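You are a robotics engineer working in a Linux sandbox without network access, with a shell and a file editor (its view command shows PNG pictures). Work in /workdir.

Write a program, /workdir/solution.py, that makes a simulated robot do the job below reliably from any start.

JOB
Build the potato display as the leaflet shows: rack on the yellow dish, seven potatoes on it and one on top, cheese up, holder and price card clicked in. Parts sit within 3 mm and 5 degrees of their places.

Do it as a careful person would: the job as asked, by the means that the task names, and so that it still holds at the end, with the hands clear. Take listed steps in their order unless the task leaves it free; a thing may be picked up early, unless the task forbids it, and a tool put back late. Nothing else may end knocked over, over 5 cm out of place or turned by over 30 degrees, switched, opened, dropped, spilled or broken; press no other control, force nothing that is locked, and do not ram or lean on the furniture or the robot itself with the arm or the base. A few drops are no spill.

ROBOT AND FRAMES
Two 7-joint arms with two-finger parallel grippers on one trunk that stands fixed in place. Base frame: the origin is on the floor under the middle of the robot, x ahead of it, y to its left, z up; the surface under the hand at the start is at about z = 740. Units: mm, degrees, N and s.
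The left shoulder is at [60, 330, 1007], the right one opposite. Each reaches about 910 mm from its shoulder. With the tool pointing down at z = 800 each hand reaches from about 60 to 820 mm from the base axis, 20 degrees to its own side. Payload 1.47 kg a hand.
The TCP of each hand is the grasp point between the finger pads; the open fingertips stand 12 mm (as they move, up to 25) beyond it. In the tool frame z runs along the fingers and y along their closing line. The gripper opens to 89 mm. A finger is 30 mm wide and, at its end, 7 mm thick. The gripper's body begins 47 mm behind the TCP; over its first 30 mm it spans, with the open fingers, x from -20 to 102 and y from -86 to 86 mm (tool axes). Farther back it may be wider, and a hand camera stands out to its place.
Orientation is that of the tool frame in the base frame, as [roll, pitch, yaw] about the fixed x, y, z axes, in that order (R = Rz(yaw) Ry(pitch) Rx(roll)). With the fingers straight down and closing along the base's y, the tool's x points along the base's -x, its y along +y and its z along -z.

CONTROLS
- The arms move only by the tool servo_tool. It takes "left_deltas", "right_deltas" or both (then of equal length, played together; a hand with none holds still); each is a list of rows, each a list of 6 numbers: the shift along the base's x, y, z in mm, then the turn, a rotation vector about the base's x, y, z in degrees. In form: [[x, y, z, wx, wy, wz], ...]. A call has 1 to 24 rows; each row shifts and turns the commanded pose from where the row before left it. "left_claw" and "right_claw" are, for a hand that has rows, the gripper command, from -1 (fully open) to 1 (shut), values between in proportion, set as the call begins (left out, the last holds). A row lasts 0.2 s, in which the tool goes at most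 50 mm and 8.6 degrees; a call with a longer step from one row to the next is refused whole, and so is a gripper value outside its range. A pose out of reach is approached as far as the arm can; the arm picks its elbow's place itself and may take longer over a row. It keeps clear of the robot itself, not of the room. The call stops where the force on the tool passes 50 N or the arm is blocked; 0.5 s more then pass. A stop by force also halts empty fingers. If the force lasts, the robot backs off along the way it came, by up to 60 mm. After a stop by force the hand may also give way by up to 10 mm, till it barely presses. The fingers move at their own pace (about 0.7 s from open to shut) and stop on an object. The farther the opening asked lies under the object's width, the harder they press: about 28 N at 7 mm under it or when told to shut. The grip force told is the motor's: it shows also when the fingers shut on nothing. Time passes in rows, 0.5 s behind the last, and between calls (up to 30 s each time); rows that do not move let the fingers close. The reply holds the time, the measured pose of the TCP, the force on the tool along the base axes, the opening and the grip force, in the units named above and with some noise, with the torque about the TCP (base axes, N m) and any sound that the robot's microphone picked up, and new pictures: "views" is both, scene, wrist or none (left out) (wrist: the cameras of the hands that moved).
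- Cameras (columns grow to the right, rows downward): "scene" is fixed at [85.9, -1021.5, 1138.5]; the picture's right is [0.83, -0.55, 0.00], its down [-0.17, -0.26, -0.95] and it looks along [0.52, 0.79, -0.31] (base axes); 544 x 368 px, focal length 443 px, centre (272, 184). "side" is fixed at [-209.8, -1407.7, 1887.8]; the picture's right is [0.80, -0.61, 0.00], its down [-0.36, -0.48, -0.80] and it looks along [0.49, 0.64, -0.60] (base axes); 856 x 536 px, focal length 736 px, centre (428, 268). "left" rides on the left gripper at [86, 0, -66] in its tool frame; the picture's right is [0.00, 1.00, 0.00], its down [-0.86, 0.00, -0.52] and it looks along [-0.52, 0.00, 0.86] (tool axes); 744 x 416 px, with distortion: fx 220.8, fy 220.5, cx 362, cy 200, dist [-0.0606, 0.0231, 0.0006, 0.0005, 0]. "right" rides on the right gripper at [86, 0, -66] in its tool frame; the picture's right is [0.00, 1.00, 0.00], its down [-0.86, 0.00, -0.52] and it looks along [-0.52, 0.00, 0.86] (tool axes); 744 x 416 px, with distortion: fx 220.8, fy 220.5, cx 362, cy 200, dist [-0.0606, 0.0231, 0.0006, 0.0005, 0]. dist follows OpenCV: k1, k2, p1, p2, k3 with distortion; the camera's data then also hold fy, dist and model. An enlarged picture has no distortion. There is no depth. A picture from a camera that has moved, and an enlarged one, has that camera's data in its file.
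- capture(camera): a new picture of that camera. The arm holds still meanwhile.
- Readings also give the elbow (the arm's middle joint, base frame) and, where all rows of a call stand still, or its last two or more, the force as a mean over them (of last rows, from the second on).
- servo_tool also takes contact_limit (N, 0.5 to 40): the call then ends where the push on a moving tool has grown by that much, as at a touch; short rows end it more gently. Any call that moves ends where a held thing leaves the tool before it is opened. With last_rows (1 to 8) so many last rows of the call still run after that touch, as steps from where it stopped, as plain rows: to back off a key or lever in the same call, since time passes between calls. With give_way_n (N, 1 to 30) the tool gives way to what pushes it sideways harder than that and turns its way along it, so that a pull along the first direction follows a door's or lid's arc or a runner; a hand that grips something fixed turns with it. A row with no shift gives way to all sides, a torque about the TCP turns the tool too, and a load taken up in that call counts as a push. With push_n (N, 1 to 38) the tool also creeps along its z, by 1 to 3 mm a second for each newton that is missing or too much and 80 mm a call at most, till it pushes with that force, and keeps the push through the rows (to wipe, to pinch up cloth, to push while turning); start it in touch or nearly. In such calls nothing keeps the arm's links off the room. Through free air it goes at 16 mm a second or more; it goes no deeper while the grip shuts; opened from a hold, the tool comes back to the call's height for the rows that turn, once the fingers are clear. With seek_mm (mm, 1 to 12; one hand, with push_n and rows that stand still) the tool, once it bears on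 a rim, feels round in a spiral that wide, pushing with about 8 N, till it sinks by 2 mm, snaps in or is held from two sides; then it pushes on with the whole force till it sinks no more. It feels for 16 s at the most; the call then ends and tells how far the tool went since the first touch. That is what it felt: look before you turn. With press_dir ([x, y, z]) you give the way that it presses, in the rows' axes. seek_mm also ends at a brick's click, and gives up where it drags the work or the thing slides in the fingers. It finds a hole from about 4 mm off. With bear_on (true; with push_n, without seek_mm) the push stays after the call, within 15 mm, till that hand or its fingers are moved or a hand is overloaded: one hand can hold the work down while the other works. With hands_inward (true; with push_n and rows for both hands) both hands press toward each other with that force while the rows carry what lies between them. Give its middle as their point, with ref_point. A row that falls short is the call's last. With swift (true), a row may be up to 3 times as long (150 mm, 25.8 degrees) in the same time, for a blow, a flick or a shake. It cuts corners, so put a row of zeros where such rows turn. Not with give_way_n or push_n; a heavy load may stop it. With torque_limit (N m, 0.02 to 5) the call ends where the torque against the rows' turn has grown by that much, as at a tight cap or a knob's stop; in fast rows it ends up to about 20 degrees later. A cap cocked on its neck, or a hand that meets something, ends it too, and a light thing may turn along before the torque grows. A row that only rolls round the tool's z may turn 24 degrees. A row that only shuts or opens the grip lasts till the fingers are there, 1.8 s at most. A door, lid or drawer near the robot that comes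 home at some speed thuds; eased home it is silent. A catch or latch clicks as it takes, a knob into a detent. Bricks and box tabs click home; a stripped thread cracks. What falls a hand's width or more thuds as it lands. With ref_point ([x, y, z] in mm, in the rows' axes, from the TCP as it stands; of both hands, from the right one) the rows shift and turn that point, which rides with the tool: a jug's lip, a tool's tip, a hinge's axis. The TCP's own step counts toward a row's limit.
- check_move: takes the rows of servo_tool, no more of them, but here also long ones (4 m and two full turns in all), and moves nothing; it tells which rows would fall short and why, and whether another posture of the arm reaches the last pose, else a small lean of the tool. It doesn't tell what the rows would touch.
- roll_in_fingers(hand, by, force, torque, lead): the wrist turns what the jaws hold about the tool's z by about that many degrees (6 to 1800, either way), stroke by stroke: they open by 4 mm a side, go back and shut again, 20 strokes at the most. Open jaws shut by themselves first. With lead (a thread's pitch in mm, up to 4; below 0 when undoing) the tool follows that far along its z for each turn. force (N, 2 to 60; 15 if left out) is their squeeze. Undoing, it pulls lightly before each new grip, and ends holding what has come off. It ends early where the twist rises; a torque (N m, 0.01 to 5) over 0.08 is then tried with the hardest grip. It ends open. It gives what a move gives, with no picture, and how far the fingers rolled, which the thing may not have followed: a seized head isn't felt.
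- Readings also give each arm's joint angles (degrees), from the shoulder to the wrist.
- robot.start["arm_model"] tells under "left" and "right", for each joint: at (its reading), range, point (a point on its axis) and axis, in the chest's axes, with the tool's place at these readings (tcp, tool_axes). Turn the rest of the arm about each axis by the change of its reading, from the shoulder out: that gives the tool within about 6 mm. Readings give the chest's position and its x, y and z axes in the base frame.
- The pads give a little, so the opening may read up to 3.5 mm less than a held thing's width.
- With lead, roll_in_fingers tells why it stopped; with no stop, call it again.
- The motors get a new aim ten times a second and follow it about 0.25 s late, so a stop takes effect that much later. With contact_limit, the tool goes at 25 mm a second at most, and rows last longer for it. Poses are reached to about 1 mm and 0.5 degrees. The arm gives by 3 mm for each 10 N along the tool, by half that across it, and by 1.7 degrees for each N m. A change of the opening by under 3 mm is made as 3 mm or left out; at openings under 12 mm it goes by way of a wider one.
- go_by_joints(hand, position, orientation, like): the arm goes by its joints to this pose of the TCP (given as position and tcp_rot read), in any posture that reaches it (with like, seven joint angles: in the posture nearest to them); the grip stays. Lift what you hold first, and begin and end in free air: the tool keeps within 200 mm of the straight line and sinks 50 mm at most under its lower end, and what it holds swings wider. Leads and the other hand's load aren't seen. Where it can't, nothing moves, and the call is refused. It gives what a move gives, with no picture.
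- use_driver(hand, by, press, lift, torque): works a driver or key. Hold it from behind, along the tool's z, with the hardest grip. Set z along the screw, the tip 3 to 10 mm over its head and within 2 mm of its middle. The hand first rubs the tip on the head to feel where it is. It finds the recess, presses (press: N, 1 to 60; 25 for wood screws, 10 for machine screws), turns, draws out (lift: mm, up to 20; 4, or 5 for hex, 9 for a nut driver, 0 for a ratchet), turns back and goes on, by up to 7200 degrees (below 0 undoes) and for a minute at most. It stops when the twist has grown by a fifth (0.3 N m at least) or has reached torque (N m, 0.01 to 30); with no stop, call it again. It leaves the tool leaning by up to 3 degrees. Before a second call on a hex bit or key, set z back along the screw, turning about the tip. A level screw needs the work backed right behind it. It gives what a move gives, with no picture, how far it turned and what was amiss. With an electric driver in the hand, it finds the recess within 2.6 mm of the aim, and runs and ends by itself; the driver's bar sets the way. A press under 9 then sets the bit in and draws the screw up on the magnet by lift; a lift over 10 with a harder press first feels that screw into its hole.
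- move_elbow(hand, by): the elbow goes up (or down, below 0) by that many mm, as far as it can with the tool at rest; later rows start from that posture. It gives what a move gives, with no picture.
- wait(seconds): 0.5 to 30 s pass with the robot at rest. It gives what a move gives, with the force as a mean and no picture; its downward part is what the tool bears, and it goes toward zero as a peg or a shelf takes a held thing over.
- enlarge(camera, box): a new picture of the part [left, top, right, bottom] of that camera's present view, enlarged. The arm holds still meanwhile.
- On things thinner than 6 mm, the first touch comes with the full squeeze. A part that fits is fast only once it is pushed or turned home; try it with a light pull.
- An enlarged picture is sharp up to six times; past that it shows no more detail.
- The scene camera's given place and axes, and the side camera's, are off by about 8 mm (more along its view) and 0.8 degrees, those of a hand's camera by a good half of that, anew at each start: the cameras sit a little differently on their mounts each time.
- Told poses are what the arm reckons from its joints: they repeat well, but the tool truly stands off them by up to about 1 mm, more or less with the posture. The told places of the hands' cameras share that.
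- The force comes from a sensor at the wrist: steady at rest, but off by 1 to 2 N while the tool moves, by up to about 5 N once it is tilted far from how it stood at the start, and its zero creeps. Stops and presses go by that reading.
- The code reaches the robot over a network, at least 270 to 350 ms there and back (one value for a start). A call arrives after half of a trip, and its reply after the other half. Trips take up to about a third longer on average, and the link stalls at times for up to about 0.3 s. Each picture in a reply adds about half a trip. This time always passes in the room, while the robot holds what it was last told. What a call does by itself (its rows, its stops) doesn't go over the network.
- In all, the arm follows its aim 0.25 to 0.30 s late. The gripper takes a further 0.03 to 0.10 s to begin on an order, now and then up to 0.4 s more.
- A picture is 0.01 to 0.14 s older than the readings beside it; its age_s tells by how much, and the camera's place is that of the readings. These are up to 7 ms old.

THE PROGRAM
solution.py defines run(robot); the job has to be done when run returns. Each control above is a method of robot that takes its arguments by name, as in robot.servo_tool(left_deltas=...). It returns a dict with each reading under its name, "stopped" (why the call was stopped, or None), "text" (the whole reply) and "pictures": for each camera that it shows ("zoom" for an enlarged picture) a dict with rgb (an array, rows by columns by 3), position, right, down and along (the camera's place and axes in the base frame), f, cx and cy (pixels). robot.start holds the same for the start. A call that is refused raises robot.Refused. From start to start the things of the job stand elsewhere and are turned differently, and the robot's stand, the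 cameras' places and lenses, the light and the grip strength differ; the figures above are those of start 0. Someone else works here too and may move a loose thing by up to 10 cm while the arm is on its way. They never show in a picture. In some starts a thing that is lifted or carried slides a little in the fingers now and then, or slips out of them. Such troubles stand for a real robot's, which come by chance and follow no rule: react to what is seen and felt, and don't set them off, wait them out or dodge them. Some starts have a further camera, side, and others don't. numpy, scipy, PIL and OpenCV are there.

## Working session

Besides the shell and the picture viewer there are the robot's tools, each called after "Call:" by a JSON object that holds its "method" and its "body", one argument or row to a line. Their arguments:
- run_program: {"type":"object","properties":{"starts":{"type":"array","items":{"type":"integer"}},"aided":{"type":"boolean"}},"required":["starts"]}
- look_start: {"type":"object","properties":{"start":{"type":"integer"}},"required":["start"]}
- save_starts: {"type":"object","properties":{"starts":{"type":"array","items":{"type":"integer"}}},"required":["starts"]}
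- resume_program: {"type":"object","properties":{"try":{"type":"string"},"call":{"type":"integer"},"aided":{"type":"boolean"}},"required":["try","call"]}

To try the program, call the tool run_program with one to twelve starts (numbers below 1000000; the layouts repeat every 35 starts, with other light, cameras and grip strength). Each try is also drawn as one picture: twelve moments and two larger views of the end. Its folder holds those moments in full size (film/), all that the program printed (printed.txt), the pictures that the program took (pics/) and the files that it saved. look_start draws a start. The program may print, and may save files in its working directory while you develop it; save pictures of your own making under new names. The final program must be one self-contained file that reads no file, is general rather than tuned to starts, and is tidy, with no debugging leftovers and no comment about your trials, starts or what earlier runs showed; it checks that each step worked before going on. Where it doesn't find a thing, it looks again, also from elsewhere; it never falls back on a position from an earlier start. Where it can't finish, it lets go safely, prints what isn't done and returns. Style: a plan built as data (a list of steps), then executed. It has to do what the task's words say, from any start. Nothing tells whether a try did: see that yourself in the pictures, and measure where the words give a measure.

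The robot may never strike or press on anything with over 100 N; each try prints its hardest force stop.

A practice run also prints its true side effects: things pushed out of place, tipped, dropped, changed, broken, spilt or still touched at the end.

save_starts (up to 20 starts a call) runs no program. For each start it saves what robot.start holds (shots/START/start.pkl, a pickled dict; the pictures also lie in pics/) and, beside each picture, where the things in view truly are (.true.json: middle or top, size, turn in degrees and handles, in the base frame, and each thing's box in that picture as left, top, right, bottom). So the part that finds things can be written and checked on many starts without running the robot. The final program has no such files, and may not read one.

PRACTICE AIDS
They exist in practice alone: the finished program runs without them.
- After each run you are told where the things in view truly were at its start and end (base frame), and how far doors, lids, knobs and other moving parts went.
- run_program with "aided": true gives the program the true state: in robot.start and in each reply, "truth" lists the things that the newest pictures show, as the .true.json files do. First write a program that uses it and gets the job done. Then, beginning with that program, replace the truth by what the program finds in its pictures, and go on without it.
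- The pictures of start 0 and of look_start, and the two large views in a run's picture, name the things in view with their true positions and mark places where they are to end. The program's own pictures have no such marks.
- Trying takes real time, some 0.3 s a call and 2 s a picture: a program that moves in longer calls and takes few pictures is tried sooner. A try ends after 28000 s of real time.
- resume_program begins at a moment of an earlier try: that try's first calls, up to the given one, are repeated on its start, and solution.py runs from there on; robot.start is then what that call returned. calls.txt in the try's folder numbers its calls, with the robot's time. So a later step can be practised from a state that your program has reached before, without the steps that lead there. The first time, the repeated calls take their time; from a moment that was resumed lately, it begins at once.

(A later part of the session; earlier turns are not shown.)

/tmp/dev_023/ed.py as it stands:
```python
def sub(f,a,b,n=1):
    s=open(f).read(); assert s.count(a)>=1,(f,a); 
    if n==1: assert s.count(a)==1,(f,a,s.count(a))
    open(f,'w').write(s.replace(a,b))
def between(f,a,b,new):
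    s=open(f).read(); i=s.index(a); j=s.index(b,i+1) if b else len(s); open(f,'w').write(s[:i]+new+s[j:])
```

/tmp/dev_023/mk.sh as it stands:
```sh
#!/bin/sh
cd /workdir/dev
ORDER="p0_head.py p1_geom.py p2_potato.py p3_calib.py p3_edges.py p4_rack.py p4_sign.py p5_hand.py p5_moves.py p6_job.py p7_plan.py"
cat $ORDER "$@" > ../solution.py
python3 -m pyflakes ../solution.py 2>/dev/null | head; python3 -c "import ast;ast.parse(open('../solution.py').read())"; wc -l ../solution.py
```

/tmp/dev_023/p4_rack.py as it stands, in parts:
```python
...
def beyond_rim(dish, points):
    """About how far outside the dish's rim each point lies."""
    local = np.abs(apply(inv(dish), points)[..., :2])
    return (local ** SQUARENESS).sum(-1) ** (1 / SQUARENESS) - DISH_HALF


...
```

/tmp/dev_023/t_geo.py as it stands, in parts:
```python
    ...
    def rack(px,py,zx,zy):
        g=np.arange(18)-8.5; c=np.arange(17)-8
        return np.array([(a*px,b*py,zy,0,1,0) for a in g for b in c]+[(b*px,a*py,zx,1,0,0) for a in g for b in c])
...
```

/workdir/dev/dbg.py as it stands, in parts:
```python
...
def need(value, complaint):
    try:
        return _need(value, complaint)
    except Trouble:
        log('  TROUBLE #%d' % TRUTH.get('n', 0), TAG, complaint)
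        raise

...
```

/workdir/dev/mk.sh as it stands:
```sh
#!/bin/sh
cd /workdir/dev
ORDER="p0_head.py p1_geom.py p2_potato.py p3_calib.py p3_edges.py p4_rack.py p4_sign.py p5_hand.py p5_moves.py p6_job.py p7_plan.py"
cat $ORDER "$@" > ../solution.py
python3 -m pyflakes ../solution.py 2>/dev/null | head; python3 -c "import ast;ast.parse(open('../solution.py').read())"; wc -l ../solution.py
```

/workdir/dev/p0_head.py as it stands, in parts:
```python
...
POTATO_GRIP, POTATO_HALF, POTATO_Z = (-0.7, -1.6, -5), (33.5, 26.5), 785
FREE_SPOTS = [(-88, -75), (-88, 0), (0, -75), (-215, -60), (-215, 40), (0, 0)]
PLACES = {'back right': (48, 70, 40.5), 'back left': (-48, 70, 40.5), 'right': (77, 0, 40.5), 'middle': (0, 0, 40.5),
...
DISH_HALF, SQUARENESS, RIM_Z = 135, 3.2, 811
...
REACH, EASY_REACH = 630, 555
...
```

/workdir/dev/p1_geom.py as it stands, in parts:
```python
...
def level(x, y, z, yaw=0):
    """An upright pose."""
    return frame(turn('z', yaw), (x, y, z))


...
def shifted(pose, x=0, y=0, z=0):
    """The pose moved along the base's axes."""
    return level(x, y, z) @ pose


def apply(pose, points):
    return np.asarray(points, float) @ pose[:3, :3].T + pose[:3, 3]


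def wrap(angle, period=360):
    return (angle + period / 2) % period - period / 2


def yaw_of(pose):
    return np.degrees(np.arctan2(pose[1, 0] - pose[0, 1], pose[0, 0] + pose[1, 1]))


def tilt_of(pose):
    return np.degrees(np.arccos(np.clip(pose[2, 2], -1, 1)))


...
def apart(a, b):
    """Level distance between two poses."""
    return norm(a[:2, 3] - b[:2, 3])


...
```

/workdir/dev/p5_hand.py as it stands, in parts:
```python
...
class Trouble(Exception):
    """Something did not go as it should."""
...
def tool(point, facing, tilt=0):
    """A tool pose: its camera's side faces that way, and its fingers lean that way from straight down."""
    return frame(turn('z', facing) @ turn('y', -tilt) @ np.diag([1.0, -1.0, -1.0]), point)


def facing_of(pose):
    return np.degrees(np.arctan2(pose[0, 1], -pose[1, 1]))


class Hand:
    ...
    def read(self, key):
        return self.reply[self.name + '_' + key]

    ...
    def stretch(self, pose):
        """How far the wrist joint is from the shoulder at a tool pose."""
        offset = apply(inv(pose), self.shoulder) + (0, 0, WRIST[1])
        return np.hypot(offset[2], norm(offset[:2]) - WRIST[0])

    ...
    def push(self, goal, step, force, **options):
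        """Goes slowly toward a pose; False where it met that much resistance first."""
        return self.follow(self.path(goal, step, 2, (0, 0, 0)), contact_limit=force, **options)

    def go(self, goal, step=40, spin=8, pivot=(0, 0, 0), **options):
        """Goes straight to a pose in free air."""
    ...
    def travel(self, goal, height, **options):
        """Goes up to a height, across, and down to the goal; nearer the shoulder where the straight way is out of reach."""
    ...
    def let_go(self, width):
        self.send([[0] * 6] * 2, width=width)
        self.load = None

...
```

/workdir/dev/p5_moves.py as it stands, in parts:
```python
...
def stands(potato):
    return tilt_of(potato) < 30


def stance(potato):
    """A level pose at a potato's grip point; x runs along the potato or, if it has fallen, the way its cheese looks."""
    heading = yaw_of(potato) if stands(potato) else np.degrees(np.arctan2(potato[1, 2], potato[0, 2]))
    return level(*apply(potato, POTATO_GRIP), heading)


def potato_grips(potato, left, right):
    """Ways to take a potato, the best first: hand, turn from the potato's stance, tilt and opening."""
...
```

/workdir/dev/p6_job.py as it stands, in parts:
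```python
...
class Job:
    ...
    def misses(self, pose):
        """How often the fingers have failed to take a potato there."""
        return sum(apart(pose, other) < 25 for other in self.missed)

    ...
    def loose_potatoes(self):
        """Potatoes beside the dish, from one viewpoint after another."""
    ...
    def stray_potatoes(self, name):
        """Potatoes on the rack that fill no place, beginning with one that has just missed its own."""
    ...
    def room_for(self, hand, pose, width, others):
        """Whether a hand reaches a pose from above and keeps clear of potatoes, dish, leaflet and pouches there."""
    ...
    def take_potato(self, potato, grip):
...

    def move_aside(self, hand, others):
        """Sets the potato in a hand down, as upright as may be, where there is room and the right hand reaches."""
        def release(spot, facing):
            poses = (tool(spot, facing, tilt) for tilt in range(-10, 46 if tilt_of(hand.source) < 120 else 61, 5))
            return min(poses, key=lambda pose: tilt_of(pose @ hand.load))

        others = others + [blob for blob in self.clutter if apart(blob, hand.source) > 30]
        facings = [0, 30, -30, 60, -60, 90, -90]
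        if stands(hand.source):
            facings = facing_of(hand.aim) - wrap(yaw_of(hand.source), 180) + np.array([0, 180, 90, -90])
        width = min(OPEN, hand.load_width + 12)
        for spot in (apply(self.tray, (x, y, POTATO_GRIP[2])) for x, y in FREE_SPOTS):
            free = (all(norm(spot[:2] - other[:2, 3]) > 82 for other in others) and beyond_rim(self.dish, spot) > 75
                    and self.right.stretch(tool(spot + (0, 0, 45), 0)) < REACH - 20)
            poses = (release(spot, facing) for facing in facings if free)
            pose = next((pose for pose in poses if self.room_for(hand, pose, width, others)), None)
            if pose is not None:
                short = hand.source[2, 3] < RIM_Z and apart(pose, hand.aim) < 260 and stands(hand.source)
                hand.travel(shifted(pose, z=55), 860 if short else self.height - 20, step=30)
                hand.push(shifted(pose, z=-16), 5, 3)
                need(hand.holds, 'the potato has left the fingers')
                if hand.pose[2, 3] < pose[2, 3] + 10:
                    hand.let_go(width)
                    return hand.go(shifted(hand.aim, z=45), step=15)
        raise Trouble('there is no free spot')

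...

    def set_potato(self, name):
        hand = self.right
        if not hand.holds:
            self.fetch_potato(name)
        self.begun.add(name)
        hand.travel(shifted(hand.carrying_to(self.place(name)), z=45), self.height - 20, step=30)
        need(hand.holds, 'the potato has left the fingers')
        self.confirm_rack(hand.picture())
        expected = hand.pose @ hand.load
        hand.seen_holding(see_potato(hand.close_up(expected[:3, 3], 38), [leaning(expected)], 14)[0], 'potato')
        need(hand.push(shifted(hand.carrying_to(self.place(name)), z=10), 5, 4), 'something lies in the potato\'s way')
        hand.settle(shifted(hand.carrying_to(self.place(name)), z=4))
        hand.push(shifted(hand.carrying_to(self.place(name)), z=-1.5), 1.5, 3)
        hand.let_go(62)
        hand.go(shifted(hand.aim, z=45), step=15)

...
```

```bash
cd /workdir/dev; cat dbg.py; cat rep.py; cat res.sh; ls ../runs | tail -12
```

```text
# ======== debugging hooks
import json as _json, functools as _ft, traceback as _tb, time as _time
from PIL import Image as _Image
np.set_printoptions(suppress=True, linewidth=200, precision=1)
TAG = ['x']
DEBUG = {}
_fo = fit_outline
def fit_outline(*a):
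    r = _fo(*a); DEBUG['share'] = r[1]; return r
_count = [0]
TRUTH = {}
_log = open('log.txt', 'w'); _trace = open('trace.txt', 'w')
def log(*a):
    print(*a, file=_log, flush=True)


class Spy:
    def __init__(self, robot):
        self.__dict__['r'] = robot
        self.__dict__['hands'] = {}
        self.__dict__['n'] = [0]

    def __getattr__(self, k):
        v = getattr(self.r, k)
        if not callable(v) or k == 'Refused':
            return v

        def call(**kw):
            out = v(**kw)
            self.n[0] += 1
            TRUTH['clock'], TRUTH['n'] = out.get('clock', TRUTH.get('clock')), self.n[0]
            if out.get('truth'):
                TRUTH['last'] = out['truth']
            for name, p in (out.get('pictures') or {}).items():
                cam = kw.get('camera', name)
                _count[0] += 1
                f = '%03d_%s_%s%s' % (_count[0], TAG[-1], cam[0], 'z' if name == 'zoom' else 'w')
                TRUTH['pic'] = f
                _Image.fromarray(p['rgb']).save(f + '.png', compress_level=1)
                d = {a: (b.tolist() if hasattr(b, 'tolist') else b) for a, b in p.items() if a != 'rgb'}
                d['truth'] = out.get('truth')
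                for n, h in self.hands.items():
                    d['h_' + n] = dict(tcp=h.read('position'), rot=h.read('tcp_rot'), width=h.read('width'), mount=h.mount.tolist(), load=None if h.load is None else h.load.tolist())
                d['cam'] = cam
                d['job'] = {a: getattr(JOB[0], a).tolist() for a in ('dish', 'rack', 'block', 'holder') if getattr(JOB[0], a, None) is not None}
                _json.dump(d, open(f + '.json', 'w'))
            if k == 'go_by_joints':
                log('    joints #%d %.0fs' % (self.n[0], out['clock']), kw['hand'], np.round(out[kw['hand'] + '_joint angles']).astype(int).tolist(), out[kw['hand'] + '_position'], out['stopped'])
            if k == 'servo_tool':
                n = 'left' if 'left_deltas' in kw else 'right'
                print(self.n[0], '%.0f' % out['clock'], TAG[-1], n[0], len(kw[n + '_deltas']), out[n + '_position'], out[n + '_tcp_rot'], 'F', out[n + '_contact_force'], 'w', out[n + '_width'], np.round(out[n + '_joint angles']).astype(int).tolist(), out['stopped'] and out['stopped'][:60], file=_trace, flush=True)
                notes = [l for l in out['text'].split('\n') if 'joints allow' not in l and not ('force on the tool changed' in l and TAG[-1] in ('setpotato', 'setrack', 'moveaside')) and not l.startswith(('left_', 'right_', 'chest', 'clock'))]
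                n = 'left' if 'left_deltas' in kw else 'right'
                q = np.round(out[n + '_joint angles']).astype(int).tolist()
                if abs(q[4]) > 140 or abs(q[6]) > 172:
                    if TRUTH.get('q') != q: notes.append('WRIST')
                    TRUTH['q'] = q
                notes = [n for n in notes if not n.startswith('stops so far')]
                if notes:
                    log('    ! #%d %s %.0fs %s' % (self.n[0], TAG[-1], out['clock'], n[0]), out[n + '_position'], out[n + '_contact_force'], out[n + '_width'], q, ' | '.join(notes)[:170])
            return out
        return call


def true(name, near=None):
    T = [t for t in TRUTH.get('last', []) if t['name'] == name]
    if near is not None:
        T.sort(key=lambda t: norm(np.array(t['centre']) - near[:3] + (0, 0, 20)))
    return T[0] if T else None


def brief(t):
    return '' if t is None else 'T(%d %d %d yaw %d tilt %d)' % (*t['centre'], t['yaw'], t['tilt'])


def show(P):
    return 'None' if P is None else '(%.1f %.1f %.1f yaw %.1f tilt %.1f)' % (*P[:3, 3], yaw_of(P), tilt_of(P))


def six(M):
    return np.round(np.r_[M[:3, 3], Rotation.from_matrix(M[:3, :3]).as_rotvec(degrees=True)], 1).tolist()


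def _tagged(name, f):
    @_ft.wraps(f)
    def g(*a, **k):
        TAG.append(name)
        try:
            return f(*a, **k)
        finally:
            TAG.pop()
    return g


for _n in ('find_dish', 'find_loose_rack', 'find_block', 'fetch_potato', 'fallen_potato', 'move_aside', 'take_potato', 'take_holder', 'line_up_holder', 'line_up_card', 'recover', 'click_in'):
    setattr(Job, _n, _tagged(_n.replace('_', ''), getattr(Job, _n)))


def _told(name, thing):
    f = globals()[name]
    def g(*a, **k):
        DEBUG['share'] = -1
        r = f(*a, **k)
        P = r[0] if isinstance(r, tuple) else r
        extra = (0 if r[1] is None else len(r[1])) if isinstance(r, tuple) else '%.2f' % DEBUG['share']
        if name == 'see_outline' and TAG[-1] in ('finddish', 'findblock'): return r
        log('   ', TRUTH.get('pic'), name, show(P), extra, brief(true(thing, None if P is None else P[:3, 3])) if thing else '')
        return r
    globals()[name] = g


for _n, _t in (('see_potato', 'cheese potato'), ('see_dish', 'square yellow dish'), ('see_rack', 'potato rack'), ('see_block', 'slotted block'), ('see_outline', None)):
    _told(_n, _t)

_fd = see_face_down
def see_face_down(*a):
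    r = _fd(*a); log('    FACEDOWN', TRUTH.get('pic'), show(r[0]) if r else None, '%.2f' % DEBUG['share'], brief(true('cheese potato', a[1][:3, 3]))); return r
_tp = Job.take_potato
def _take(self, potato, grip):
    log('    GRIP', show(potato), grip.hand.name, grip[1:])
    return _tp(self, potato, grip)
Job.take_potato = _take

_sm = solve_mount
def solve_mount(*a):
    r = _sm(*a); log('    mount', six(r[0]), show(r[1]), '%.2f' % r[2]); return r

_sh = Hand.seen_holding
def _seen(self, pose, name):
    before = self.load
    _sh(self, pose, name)
    log('    in hand', name, six(inv(before) @ self.load))
Hand.seen_holding = _seen

_ce = Job.close_enough
def _close(self, pose, place, *a):
    r = _ce(self, pose, place, *a)
    if pose is not None: log('    OFF', TAG[-1], six(inv(place) @ pose), r)
    return r
Job.close_enough = _close

_need = need
def need(value, complaint):
    try:
        return _need(value, complaint)
    except Trouble:
        log('  TROUBLE #%d' % TRUTH.get('n', 0), TAG, complaint)
        raise

JOB = [None]
DROPS = []      # (name, condition(hand, pose), extra twist): practice drops, in order
_take2, _follow = Hand.take, Hand.follow
def _take3(self, thing, least, most, name):
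    _take2(self, thing, least, most, name); self.what = name
Hand.take = _take3
def _follow2(self, poses, **o):
    if DROPS and self.load is not None and getattr(self, 'what', None) == DROPS[0][0]:
        for k, p in enumerate(poses):
            if DROPS[0][1](self, p @ self.load):
                d = DROPS.pop(0); w = self.load_width
                _follow(self, poses[:k + 1], **o)
                if len(d) > 2: _follow(self, self.path(self.aim @ self.load @ twist(d[2]) @ inv(self.load), 20, 8, (0, 0, 0)))
                log('  DROP', d[0], show(self.aim @ self.load))
                self.send([[0] * 6] * 2, width=min(OPEN, w + 25)); self.send([[0, 0, 10, 0, 0, 0]] * 3); self.send([[0] * 6], width=max(0, w - 14))
                self.aim = self.pose
                return False
    return _follow(self, poses, **o)
Hand.follow = _follow2
def lifted(h): return lambda hand, p: p[2, 3] - hand.source[2, 3] >= h
def carried(d): return lambda hand, p: apart(p, hand.source) >= d
_init = Job.__init__
def _new(self, robot):
    _init(self, robot); JOB[0] = self; robot.hands.update(left=self.left, right=self.right)
Job.__init__ = _new


def _step(s):
    def act(*a):
        log('ACT', s.name, '#%d %.0fs' % (TRUTH.get('n', 0), TRUTH.get('clock', 0)), 'R', np.round(JOB[0].right.read('joint angles')).astype(int).tolist(), np.round(JOB[0].right.read('elbow')).astype(int).tolist())
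        return s.action(*a)
    def check(*a):
        r = s.check(*a)
        if r: log('DONE', s.name, '#%d %.0fs' % (TRUTH.get('n', 0), TRUTH.get('clock', 0)))
        return r
    return s._replace(check=_tagged(s.check.__name__.replace('_', ''), check), action=_tagged(s.action.__name__.replace('_', ''), act))
PLAN = [_step(s) for s in PLAN]

import pickle as _pk, base64 as _b64, copy as _cp
RESUME = None; EXTRA = {}; KEEP = 99; SHIFT = 0
_co = carry_out
def carry_out(job, step, troubles):
    k = ALL.index(step)
    st = {a: b for a, b in job.__dict__.items() if a not in ('left', 'right') and not isinstance(b, View)}
    for n in ('left', 'right'):
        h = getattr(job, n)
        st[n] = {a: b for a, b in h.__dict__.items() if a not in ('robot', 'reply', 'lens')}
        st[n]['lens'] = {a: b for a, b in h.lens.__dict__.items() if a != 'rgb'}
        st[n]['reply'] = {a: b for a, b in h.reply.items() if a not in ('pictures', 'truth')}
    _pk.dump((k, st), open('state_%02d_call%d.pkl' % (k, TRUTH.get('n', 0)), 'wb'))
    return _co(job, step, troubles)
ALL = list(PLAN)

def _restored(self, robot):
    k, st = _pk.loads(_b64.b64decode(RESUME))
    for n in ('left', 'right'):
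        h = Hand.__new__(Hand); h.__dict__.update(st[n]); h.robot = robot
        h.lens = View.__new__(View); h.lens.__dict__.update(st[n]['lens']); h.lens.rgb = np.zeros((416, 744, 3))
        st[n] = h
    self.__dict__.update(st); self.__dict__.update(EXTRA); JOB[0] = self; robot.hands.update(left=self.left, right=self.right)

_run = run
def run(robot):
    t = _time.time()
    if RESUME:
        Job.__init__ = _restored
        del PLAN[:_pk.loads(_b64.b64decode(RESUME))[0] + SHIFT]
        del PLAN[KEEP:]
    try:
        _run(Spy(robot))
    except Exception:
        log(_tb.format_exc()); print('CRASH', _tb.format_exc()[-300:])
    log('real %.0f s' % (_time.time() - t))
def once(n, f): return lambda hand, p: len(JOB[0].filled) >= n and f(hand, p)
def tumbles(robot_seed, count, first=0):
    g = np.random.default_rng(robot_seed)
    return [('potato', once(n, lifted(g.uniform(45, 110))), [0, 0, 0, *g.uniform(-22, 22, 2), 0]) for n in sorted(g.integers(first, 8, count))]
import sys,glob,re,os
# short report of runs: rep.py 015
for d in sorted(glob.glob('/workdir/runs/%s_*'%sys.argv[1]),key=lambda d:int(d.split('start')[-1])):
    if not os.path.exists(d+'/log.txt'): print(d,'no log'); continue
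    L=open(d+'/log.txt').read().split('\n')
    offs=[eval(re.search(r'\[.*\]',l).group()) for l in L if 'OFF' in l and 'True' in l]
    print('==',os.path.basename(d),'acts',sum(l.startswith('ACT') for l in L),'worst off %.1f mm %.1f deg'%(max([(o[0]**2+o[1]**2)**.5 for o in offs]+[0]),max([max(map(abs,o[3:])) for o in offs]+[0])),L[-2][:40])
    n=0
    for l in L:
        m=re.search(r'in hand \w+ (\[.*\])',l)
        big=m and (max(map(abs,eval(m.group(1))[:3]))>3.5 or max(map(abs,eval(m.group(1))[3:]))>3)
        odd='GRIP' in l and not re.search(r'\((0|180), (0|20), 65\)',l)
        if 'TROUBLE' in l or ('OFF' in l and 'False' in l) or big or odd or ('!' in l and 'snap' not in l) or 'Error' in l:
            n+=1
            if n<=int(sys.argv[2]) if len(sys.argv)>2 else n<=10: print('  ',re.sub(r"'x', ",'',l.strip())[:190])
#!/bin/sh
# res.sh RUN STEP : debug build that resumes from a saved state
cd /workdir/dev; f=$(ls ../runs/$1/state_$2_*.pkl); echo $f
./mk.sh dbg.py; echo "RESUME = '$(base64 -w0 $f)'" >> ../solution.py
023_start78
023_start81
023_start83
023_start86
023_start89
024_start72
025_start107
025_start110
025_start113
025_start116
025_start121
025_start123
```

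```bash
cd /workdir/dev; python3 rep.py 025 14; ls ../runs/025_start116 | head -5; grep -n -E "TROUBLE|DROP|GRIP|DONE" ../runs/025_start116/log.txt | tail -50
```

```text
== 025_start107 acts 18 worst off 1.4 mm 0.6 deg real 616 s
   in hand rack [1.0, -0.7, -6.8, -0.2, -1.0, 0.2]
   ! #160 setpotato 252s r [518.8, -8.4, 894.1] [0.0, 0.0, -0.1] 77.1 [20, 32, 10, 85, 13, 77, 23] heard: thud
   TROUBLE #162 ['setpotato'] the right hand was stopped
   TROUBLE #243 ['setpotato'] the right hand was stopped
   ! #389 moveaside 587s l [620.7, 159.5, 859.7] [-0.4, 0.0, 0.2] 77.1 [12, 30, 3, 94, 8, 58, 14] heard: thud
   TROUBLE #391 ['setpotato', 'fetchpotato', 'moveaside'] the left hand was stopped
   GRIP (524.1 149.3 782.8 yaw -25.1 tilt 0.0) right (90, 0, 82)
   GRIP (521.4 73.6 783.1 yaw 174.7 tilt 0.5) right (270, 0, 82)
   TROUBLE #597 ['setpotato'] the right hand was stopped
   GRIP (505.5 37.1 771.5 yaw -178.4 tilt 72.8) right (0, -10, 86)
   GRIP (617.7 -56.9 766.7 yaw -169.2 tilt 83.8) right (180, 0, 86)
   GRIP (527.2 -6.4 766.8 yaw 102.9 tilt 83.8) right (0, -10, 86)
   GRIP (643.4 196.7 780.8 yaw 165.8 tilt 42.3) left (180, 0, 86)
   GRIP (525.5 -7.4 780.2 yaw -74.1 tilt 41.8) right (0, -10, 86)
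== 025_start110 acts 20 worst off 1.1 mm 0.7 deg real 514 s
   OFF racksits [-1.0, -0.4, 0.2, -0.2, -0.1, -0.0] False
   ! #183 setpotato 278s r [448.7, 88.7, 870.6] [0.1, 0.3, 0.1] 77.2 [25, 17, 22, 120, 0, 26, 47] heard: thud
   TROUBLE #185 ['setpotato'] the right hand was stopped
   ! #461 moveaside 688s l [551.2, 89.6, 859.7] [-0.1, -0.1, 0.3] 38.9 [7, 14, 20, 125, -31, 27, 52] stopped in row 4 (left hand): the held thing left the tool; the commanded pose is now the me
   TROUBLE #461 ['setpotato', 'fetchpotato', 'moveaside'] the left hand was stopped
   TROUBLE #481 ['setpotato', 'fetchpotato', 'takepotato'] the potato is not where it was
   ! #532 setpotato 790s r [338.7, 103.4, 891.8] [0.4, -0.1, 0.4] 77.2 [28, 30, 42, 95, -29, 80, 79] heard: thud
   TROUBLE #534 ['setpotato'] the right hand was stopped
   in hand potato [-0.0, 0.5, -1.0, -2.9, 1.4, -3.1]
   GRIP (538.9 48.8 767.4 yaw 172.4 tilt 84.4) right (180, 0, 86)
   TROUBLE #749 ['setpotato', 'fetchpotato', 'moveaside'] the right hand was stopped
   ! #775 setpotato 1143s r [549.3, 84.9, 891.3] [0.3, -0.1, -1.0] 52.4 [31, 65, 38, 31, -33, 104, 47] right hand out of reach, approached as far as the arm can: row 3 (row 3: the arm is stretc
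   ! #776 setpotato 1144s r [549.5, 84.6, 891.4] [0.3, 0.0, 0.4] 77.2 [31, 65, 38, 31, -33, 104, 47] heard: thud
   ! #777 setpotato 1145s r [548.7, 84.3, 904.5] [0.3, 0.0, 0.2] 77.2 [35, 69, 36, 21, -34, 109, 44] right hand out of reach, approached as far as the arm can: row 2 (row 2: the arm is stretche
== 025_start113 acts 18 worst off 1.1 mm 0.5 deg real 525 s
   OFF racksits [-0.2, 1.4, 0.3, 0.0, -0.3, -0.2] False
   TROUBLE #224 ['setpotato'] the right hand was stopped
   GRIP (422.1 177.5 782.7 yaw 7.0 tilt 0.1) right (90, 0, 82)
   TROUBLE #550 ['setpotato'] the right hand was stopped
   GRIP (441.5 -11.3 780.0 yaw -5.4 tilt 42.1) right (0, 10, 86)
   TROUBLE #603 ['setpotato', 'fetchpotato', 'moveaside'] the right hand was stopped
   GRIP (422.0 -32.8 782.4 yaw -27.3 tilt 42.2) left (0, -10, 86)
   GRIP (441.1 127.6 780.3 yaw -178.8 tilt 42.3) right (0, -10, 86)
   TROUBLE #757 ['setpotato', 'fetchpotato', 'moveaside'] the right hand was stopped
   GRIP (422.0 130.9 779.7 yaw 175.8 tilt 42.1) right (0, -10, 86)
== 025_start116 acts 14 worst off 0.7 mm 0.4 deg real 425 s
   TROUBLE #152 ['setpotato'] the right hand was stopped
   TROUBLE #354 ['setpotato'] the right hand was stopped
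   ! #394 moveaside 611s l [700.3, 117.2, 870.9] [-1.1, -0.2, -1.8] 52.4 [18, 41, -6, 77, 26, 58, -175] WRIST
   ! #395 moveaside 614s l [700.2, 118.3, 870.6] [-1.1, 0.2, -0.8] 77.3 [17, 41, -6, 77, 26, 58, -176] heard: thud | WRIST
   ! #396 moveaside 615s l [700.2, 118.7, 900.0] [-1.0, 0.1, -0.9] 77.3 [17, 39, -6, 75, 25, 62, -174] WRIST
   TROUBLE #397 ['setpotato', 'fetchpotato', 'moveaside'] the left hand was stopped
   ! #400 recover 621s l [698.7, 128.5, 928.7] [-1.1, 0.2, -0.9] 58.5 [16, 37, -6, 74, 24, 65, -174] WRIST
   ! #401 recover 622s l [699.6, 128.3, 935.0] [-1.2, 0.0, -0.8] 58.5 [16, 37, -6, 73, 24, 66, -173] WRIST
   ! #473 setpotato 739s r [396.5, 249.7, 869.6] [-0.9, 0.1, 0.0] 77.3 [37, 34, 28, 100, -49, 31, 96] heard: thud
   TROUBLE #475 ['setpotato'] the right hand was stopped
== 025_start121 acts 18 worst off 1.3 mm 0.5 deg real 564 s
   OFF racksits [-0.8, -0.8, -0.0, -0.5, -0.2, 0.3] False
   ! #221 setpotato 318s r [529.2, 53.8, 868.8] [-0.3, -1.1, -0.4] 77.3 [26, 56, 20, 50, -6, 96, 49] heard: thud
   TROUBLE #223 ['setpotato'] the right hand was stopped
   TROUBLE #347 ['setpotato', 'fetchpotato', 'moveaside'] the left hand was stopped
   GRIP (541.6 139.1 784.2 yaw -11.6 tilt 0.1) right (90, 0, 82)
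   ! #541 setpotato 786s r [323.7, 85.8, 891.6] [-1.3, -1.6, -1.2] 77.3 [-71, -28, 109, 117, 58, 73, 11] heard: thud
   TROUBLE #543 ['setpotato'] the right hand was stopped
   GRIP (262.8 37.9 768.7 yaw -61.0 tilt 73.0) left (0, -10, 86)
   GRIP (524.0 107.8 772.9 yaw 160.9 tilt 73.4) right (0, -10, 86)
   GRIP (440.3 201.2 781.8 yaw 11.1 tilt 42.4) right (0, -10, 86)
   ! #785 moveaside 1156s r [441.4, 201.7, 869.3] [0.0, 2.2, -0.8] 64.4 [67, 39, -10, 81, -14, 57, 175] WRIST
   ! #787 moveaside 1159s r [441.4, 201.4, 899.5] [0.2, 2.2, 0.3] 88.8 [67, 37, -10, 80, -14, 60, 174] WRIST
   ! #788 moveaside 1160s r [441.4, 201.4, 899.3] [0.0, 2.1, 0.3] 50.7 [67, 37, -10, 79, -14, 60, 174] WRIST
   TROUBLE #788 ['setpotato', 'fetchpotato', 'moveaside'] the right hand was stopped
== 025_start123 acts 20 worst off 1.3 mm 0.5 deg real 640 s
   in hand rack [0.8, -1.0, -8.4, -0.2, -1.1, 0.1]
   OFF racksits [-1.3, 0.8, 0.1, -0.3, -0.2, -0.4] False
   ! #265 setpotato 395s r [548.8, -75.7, 892.5] [0.4, -0.3, -1.0] 78.0 [1, 39, 42, 83, -32, 86, 49] heard: thud
   TROUBLE #267 ['setpotato'] the right hand was stopped
   ! #306 setpotato 454s r [451.5, 95.4, 888.0] [0.7, -0.4, -1.0] 38.9 [-86, -42, 118, 95, 39, 68, 23] stopped in row 5 (right hand): the held thing left the tool; the commanded pose is now the
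   TROUBLE #306 ['setpotato'] the right hand was stopped
   in hand potato [1.8, -0.5, -1.1, -2.7, 1.6, -3.6]
   TROUBLE #468 ['setpotato'] the right hand was stopped
   GRIP (543.3 -121.0 767.8 yaw -158.9 tilt 84.3) right (180, 0, 86)
   ! #572 moveaside 855s r [542.2, -116.2, 865.7] [-0.1, -0.5, -1.5] 38.9 [44, 19, -21, 112, 8, 51, -77] stopped in row 4 (right hand): the held thing left the tool; the commanded pose is now t
   TROUBLE #576 ['setpotato', 'fetchpotato', 'moveaside'] the right hand was stopped
   GRIP (532.1 -47.3 772.7 yaw 174.0 tilt 73.4) right (0, -10, 86)
   GRIP (459.0 135.4 768.1 yaw -6.8 tilt 84.4) left (180, 0, 86)
   GRIP (454.1 -70.2 767.5 yaw 108.2 tilt 84.4) right (0, -10, 86)
001_lookfortray_lw.json
001_lookfortray_lw.png
002_calibrate_lw.json
002_calibrate_lw.png
003_calibrate_lz.json
2:DONE potatoes found #5 14s
11:DONE left camera calibrated #32 51s
20:DONE right camera calibrated #61 97s
23:DONE dish within reach #70 114s
34:DONE rack on the dish #108 170s
40:DONE block within reach #128 203s
43:    GRIP (505.3 119.1 782.9 yaw -176.5 tilt 0.5) right (180, 0, 65)
45:  DROP potato (506.6 117.7 851.1 yaw -176.3 tilt 18.7)
46:  TROUBLE #152 ['x', 'setpotato'] the right hand was stopped
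53:    GRIP (603.5 119.9 782.4 yaw -179.5 tilt 0.4) left (180, 0, 65)
57:    GRIP (391.7 149.4 778.5 yaw -179.6 tilt 0.1) right (180, 0, 65)
66:DONE back right potato on the rack #240 377s
69:    GRIP (602.0 206.2 782.8 yaw -3.5 tilt 0.3) left (0, 0, 65)
72:    GRIP (393.5 151.6 778.0 yaw -0.2 tilt 0.3) right (0, 0, 65)
81:DONE back left potato on the rack #306 475s
84:    GRIP (503.6 291.7 782.6 yaw 1.5 tilt 0.1) left (0, 0, 65)
87:    GRIP (393.8 152.3 778.0 yaw -0.2 tilt 0.3) right (0, 0, 65)
89:  DROP potato (395.5 150.5 872.5 yaw 0.3 tilt 14.0)
90:  TROUBLE #354 ['x', 'setpotato'] the right hand was stopped
98:    GRIP (701.1 120.9 782.6 yaw 4.5 tilt 0.3) left (180, 0, 65)
101:  DROP potato (701.7 121.1 873.9 yaw 4.2 tilt 19.0)
104:  TROUBLE #397 ['x', 'setpotato', 'fetchpotato', 'moveaside'] the left hand was stopped
115:    GRIP (602.2 292.5 782.9 yaw -174.5 tilt 0.2) left (180, 0, 65)
120:    GRIP (393.0 249.4 778.3 yaw -179.7 tilt 0.1) right (180, 0, 65)
122:  DROP potato (394.0 247.0 872.4 yaw -179.1 tilt 27.5)
124:  TROUBLE #475 ['x', 'setpotato'] the right hand was stopped
134:    GRIP (701.0 206.9 782.3 yaw 178.5 tilt 0.2) left (180, 20, 65)
145:    GRIP (701.5 207.6 782.4 yaw 178.9 tilt 0.3) left (180, 20, 65)
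156:    GRIP (702.2 208.5 782.1 yaw 179.1 tilt 0.3) left (180, 20, 65)
```

```bash
cd /workdir/dev; sed -n 120,175p ../runs/025_start116/log.txt | cut -c1-200; ls ../runs/025_start116 | grep -E "fetchpotato_lw" | tail -8
```

```text
    GRIP (393.0 249.4 778.3 yaw -179.7 tilt 0.1) right (180, 0, 65)
    080_takepotato_rz see_potato (394.0 247.0 778.9 yaw -179.5 tilt 0.4) 33 T(395 249 760 yaw -180 tilt 0)
  DROP potato (394.0 247.0 872.4 yaw -179.1 tilt 27.5)
    ! #473 setpotato 739s r [396.5, 249.7, 869.6] [-0.9, 0.1, 0.0] 77.3 [37, 34, 28, 100, -49, 31, 96] heard: thud
  TROUBLE #475 ['x', 'setpotato'] the right hand was stopped
    081_finddish_rz see_dish (578.0 -114.7 809.4 yaw -85.1 tilt 0.0) 0.88 T(579 -114 776 yaw -85 tilt 0)
    081_finddish_rz see_rack (577.5 -115.1 813.4 yaw -84.9 tilt 0.6) 0.89 T(578 -115 820 yaw -85 tilt 0)
    082_potatosits_rz see_potato None 0 T(510 140 764 yaw 157 tilt 0)
ACT right potato on the rack #489 760s R [-2, 3, 28, 105, -6, 64, 28] [121, -307, 1297]
    083_finddish_rz see_dish (578.1 -114.7 809.4 yaw -85.1 tilt 0.0) 0.86 T(579 -114 776 yaw -85 tilt 0)
    085_fetchpotato_lz see_potato (352.3 109.8 774.5 yaw -78.6 tilt 42.1) 20 T(365 115 761 yaw -75 tilt 42)
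    086_fetchpotato_lz see_potato (402.4 290.1 774.0 yaw -140.1 tilt 56.0) 21 T(410 274 762 yaw -147 tilt 56)
    087_fetchpotato_lz see_potato None 0 T(510 140 764 yaw 157 tilt 0)
    088_fetchpotato_lz see_potato (701.0 206.9 782.3 yaw 178.5 tilt 0.2) 39 T(702 208 764 yaw 179 tilt 0)
    GRIP (701.0 206.9 782.3 yaw 178.5 tilt 0.2) left (180, 20, 65)
    089_takepotato_lz see_potato (700.6 206.7 783.2 yaw 178.5 tilt 0.1) 39 T(702 208 764 yaw 179 tilt 0)
    090_finddish_rz see_dish (578.2 -115.0 809.4 yaw -85.0 tilt 0.0) 0.88 T(579 -114 776 yaw -85 tilt 0)
    090_finddish_rz see_rack (577.6 -115.3 813.4 yaw -84.9 tilt 0.6) 0.89 T(578 -115 820 yaw -85 tilt 0)
    091_potatosits_rz see_potato None 0 T(510 140 764 yaw 157 tilt 0)
ACT right potato on the rack #535 832s R [-4, 3, 30, 105, -6, 64, 29] [121, -308, 1298]
    092_finddish_rz see_dish (578.2 -115.0 809.5 yaw -85.0 tilt 0.0) 0.86 T(579 -114 776 yaw -85 tilt 0)
    094_fetchpotato_lz see_potato (352.2 110.0 774.2 yaw -78.5 tilt 42.1) 20 T(365 115 761 yaw -75 tilt 42)
    095_fetchpotato_lz see_potato None 0 T(510 140 764 yaw 157 tilt 0)
    096_fetchpotato_lz see_potato None 0 T(510 140 764 yaw 157 tilt 0)
    097_fetchpotato_lz see_potato (701.5 207.6 782.4 yaw 178.9 tilt 0.3) 39 T(703 208 764 yaw 179 tilt 0)
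    GRIP (701.5 207.6 782.4 yaw 178.9 tilt 0.3) left (180, 20, 65)
    098_takepotato_lz see_potato (701.0 207.3 783.2 yaw 178.9 tilt 0.1) 38 T(703 208 764 yaw 179 tilt 0)
    099_finddish_rz see_dish (578.2 -114.8 809.5 yaw -85.0 tilt 0.0) 0.88 T(579 -114 776 yaw -85 tilt 0)
    099_finddish_rz see_rack (577.6 -115.2 813.5 yaw -84.9 tilt 0.5) 0.89 T(578 -115 820 yaw -85 tilt 0)
    100_potatosits_rz see_potato None 0 T(510 140 764 yaw 157 tilt 0)
ACT right potato on the rack #581 905s R [-4, 3, 31, 105, -7, 64, 29] [122, -308, 1297]
    101_finddish_rz see_dish (578.2 -114.9 809.5 yaw -85.1 tilt 0.0) 0.88 T(579 -114 776 yaw -85 tilt 0)
    103_fetchpotato_lz see_potato (352.6 109.8 774.7 yaw -78.5 tilt 42.1) 20 T(365 115 761 yaw -75 tilt 42)
    104_fetchpotato_lz see_potato None 0 T(510 140 764 yaw 157 tilt 0)
    105_fetchpotato_lz see_potato None 0 T(510 140 764 yaw 157 tilt 0)
    106_fetchpotato_lz see_potato (702.2 208.5 782.1 yaw 179.1 tilt 0.3) 39 T(703 209 764 yaw 179 tilt 0)
    GRIP (702.2 208.5 782.1 yaw 179.1 tilt 0.3) left (180, 20, 65)
    107_takepotato_lz see_potato (701.5 208.2 783.4 yaw 179.1 tilt 0.1) 39 T(703 209 764 yaw 179 tilt 0)
    108_finddish_rz see_dish (578.0 -114.9 809.6 yaw -85.1 tilt 0.0) 0.84 T(579 -114 776 yaw -85 tilt 0)
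    108_finddish_rz see_rack (577.5 -115.3 813.5 yaw -84.9 tilt 0.6) 0.89 T(578 -115 820 yaw -85 tilt 0)
    109_potatosits_rz see_potato None 0 T(510 140 764 yaw 157 tilt 0)
real 425 s
077_fetchpotato_lw.json
077_fetchpotato_lw.png
084_fetchpotato_lw.json
084_fetchpotato_lw.png
093_fetchpotato_lw.json
093_fetchpotato_lw.png
102_fetchpotato_lw.json
102_fetchpotato_lw.png
```

View /workdir/runs/025_start116/093_fetchpotato_lw.png

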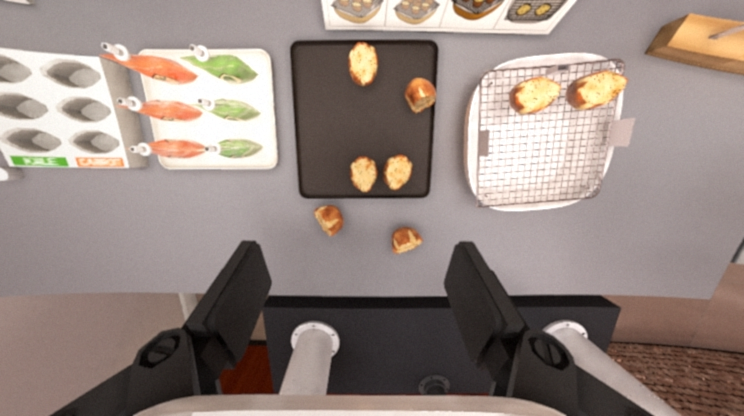

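View /workdir/runs/025_start116/095_fetchpotato_lz.png

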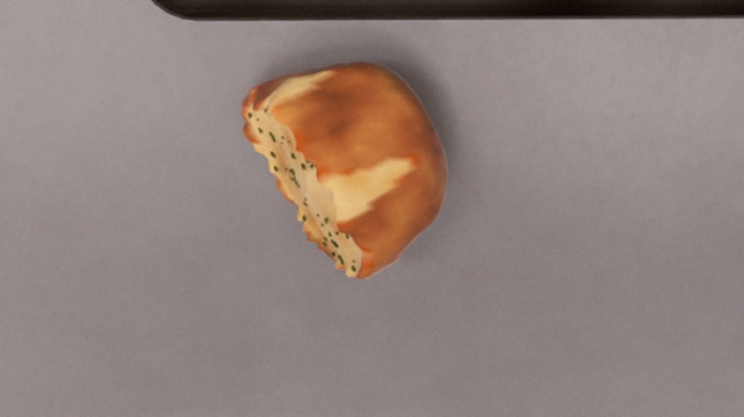

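```bash
cd /workdir/dev; cp -r /workdir/dev /tmp/dev_025; cat ed.py; cat > /tmp/e.py <<'EOF'
from ed import *
sub('p0_head.py', "FREE_SPOTS = [(-88, -75), (-88, 0), (0, -75), (-215, -60), (-215, 40), (0, 0)]",
 "FREE_SPOTS = [*itertools.product((-88, -44, 0), (-75, -37, 0, 37)), *itertools.product((-215, -265), (-60, -20, -100, 20, -140, 60))]")
between('p6_job.py', "    def move_aside(self, hand, others):", "    def set_potato(self, name):", '''    def free_spot(self, hand, potato, held_at, others):
        """A tool pose that sets a potato down, as upright as may be, where there is room and the right hand reaches."""
        def release(spot, facing):
            poses = (tool(spot, facing, tilt) for tilt in range(-10, 46 if tilt_of(potato) < 120 else 61, 5))
            return min(poses, key=lambda pose: tilt_of(pose @ load))

        load, facings = inv(held_at) @ potato, [0, 30, -30, 60, -60, 90, -90]
        if stands(potato):
            facings = facing_of(held_at) - wrap(yaw_of(potato), 180) + np.array([0, 180, 90, -90])
        others = others + [blob for blob in self.clutter if apart(blob, potato) > 30]
        spots = [spot for spot in apply(self.tray, [(x, y, POTATO_GRIP[2]) for x, y in FREE_SPOTS])
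                 if all(norm(spot[:2] - other[:2, 3]) > 82 for other in others) and beyond_rim(self.dish, spot) > 75
                 and self.right.stretch(tool(spot + (0, 0, 45), 0)) < REACH - 20 and not self.misses(level(*spot))]
        poses = (release(spot, facing) for spot in spots for facing in facings)
        return next((pose for pose in poses if self.room_for(hand, pose, 80, others)), None)

    def move_aside(self, hand, others):
        pose = need(self.free_spot(hand, hand.source, hand.pose, others), 'there is no free spot')
        short = hand.source[2, 3] < RIM_Z and apart(pose, hand.aim) < 260 and stands(hand.source)
        hand.travel(shifted(pose, z=55), 860 if short else self.height - 20, step=30)
        hand.push(shifted(pose, z=-16), 5, 3)
        need(hand.holds, 'the potato has left the fingers')
        if hand.pose[2, 3] > pose[2, 3] + 10:
            self.missed.append(pose)
            return self.move_aside(hand, others)
        hand.let_go(hand.load_width + 12)
        hand.go(shifted(hand.aim, z=45), step=15)

    def goes_straight_on(self, potato, grip):
        """Whether a grip holds a potato so that it can be set on the rack."""
        return grip.hand is self.right and grip.spin % 180 == 0 and grip.tilt == 0 and tilt_of(potato) < 15

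    def grips_for(self, potato, others):
        """The grips that there is room for and that lead on, less those that have failed twice."""
        def serves(grip):
            pose = stance(potato) @ tool((0, 0, 0), grip.spin, grip.tilt)
            return self.room_for(grip.hand, pose, grip.width, others) and (
                self.goes_straight_on(potato, grip) or self.free_spot(grip.hand, potato, pose, others) is not None)

        return itertools.islice(filter(serves, potato_grips(potato, self.left, self.right)), self.misses(potato) // 2, None)

    def fetch_potato(self, name):
        """Takes a potato across its width in the right hand; one that cannot be taken so is first moved aside."""
        for _ in range(10):
            strays = self.stray_potatoes(name) if name in self.begun else []
            choices = ((potato, others, grip) for potato, others in itertools.chain(strays, self.loose_potatoes())
                       for grip in self.grips_for(potato, others))
            potato, others, grip = need(next(choices, None), 'no potato is to be had')
            self.found = None
            self.missed.append(potato)
            self.take_potato(potato, grip)
            self.missed.pop()
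            if self.goes_straight_on(potato, grip):
                return
            self.move_aside(grip.hand, others)
        raise Trouble('no potato comes to lie where the right hand can take it')

''')
EOF
grep -n "def between" -A8 ed.py
```

```text
def sub(f,a,b,n=1):
    s=open(f).read(); assert s.count(a)>=1,(f,a); 
    if n==1: assert s.count(a)==1,(f,a,s.count(a))
    open(f,'w').write(s.replace(a,b))
def between(f,a,b,new):
    s=open(f).read(); i=s.index(a); j=s.index(b,i+1) if b else len(s); open(f,'w').write(s[:i]+new+s[j:])
5:def between(f,a,b,new):
6-    s=open(f).read(); i=s.index(a); j=s.index(b,i+1) if b else len(s); open(f,'w').write(s[:i]+new+s[j:])
```

```bash
cd /workdir/dev; python3 - <<'EOF'
s=open('/tmp/e.py').read()
s=s.replace(" < REACH - 20 and not self.misses(level(*spot))]"," < REACH - 20]")
s=s.replace("""            self.missed.append(pose)
            return self.move_aside(hand, others)
""","""            return self.move_aside(hand, others + [level(*pose[:3, 3])])
""")
open('/tmp/e.py','w').write(s)
EOF
./py /tmp/e.py; ./mk.sh
```

```text
1675 ../solution.py
```

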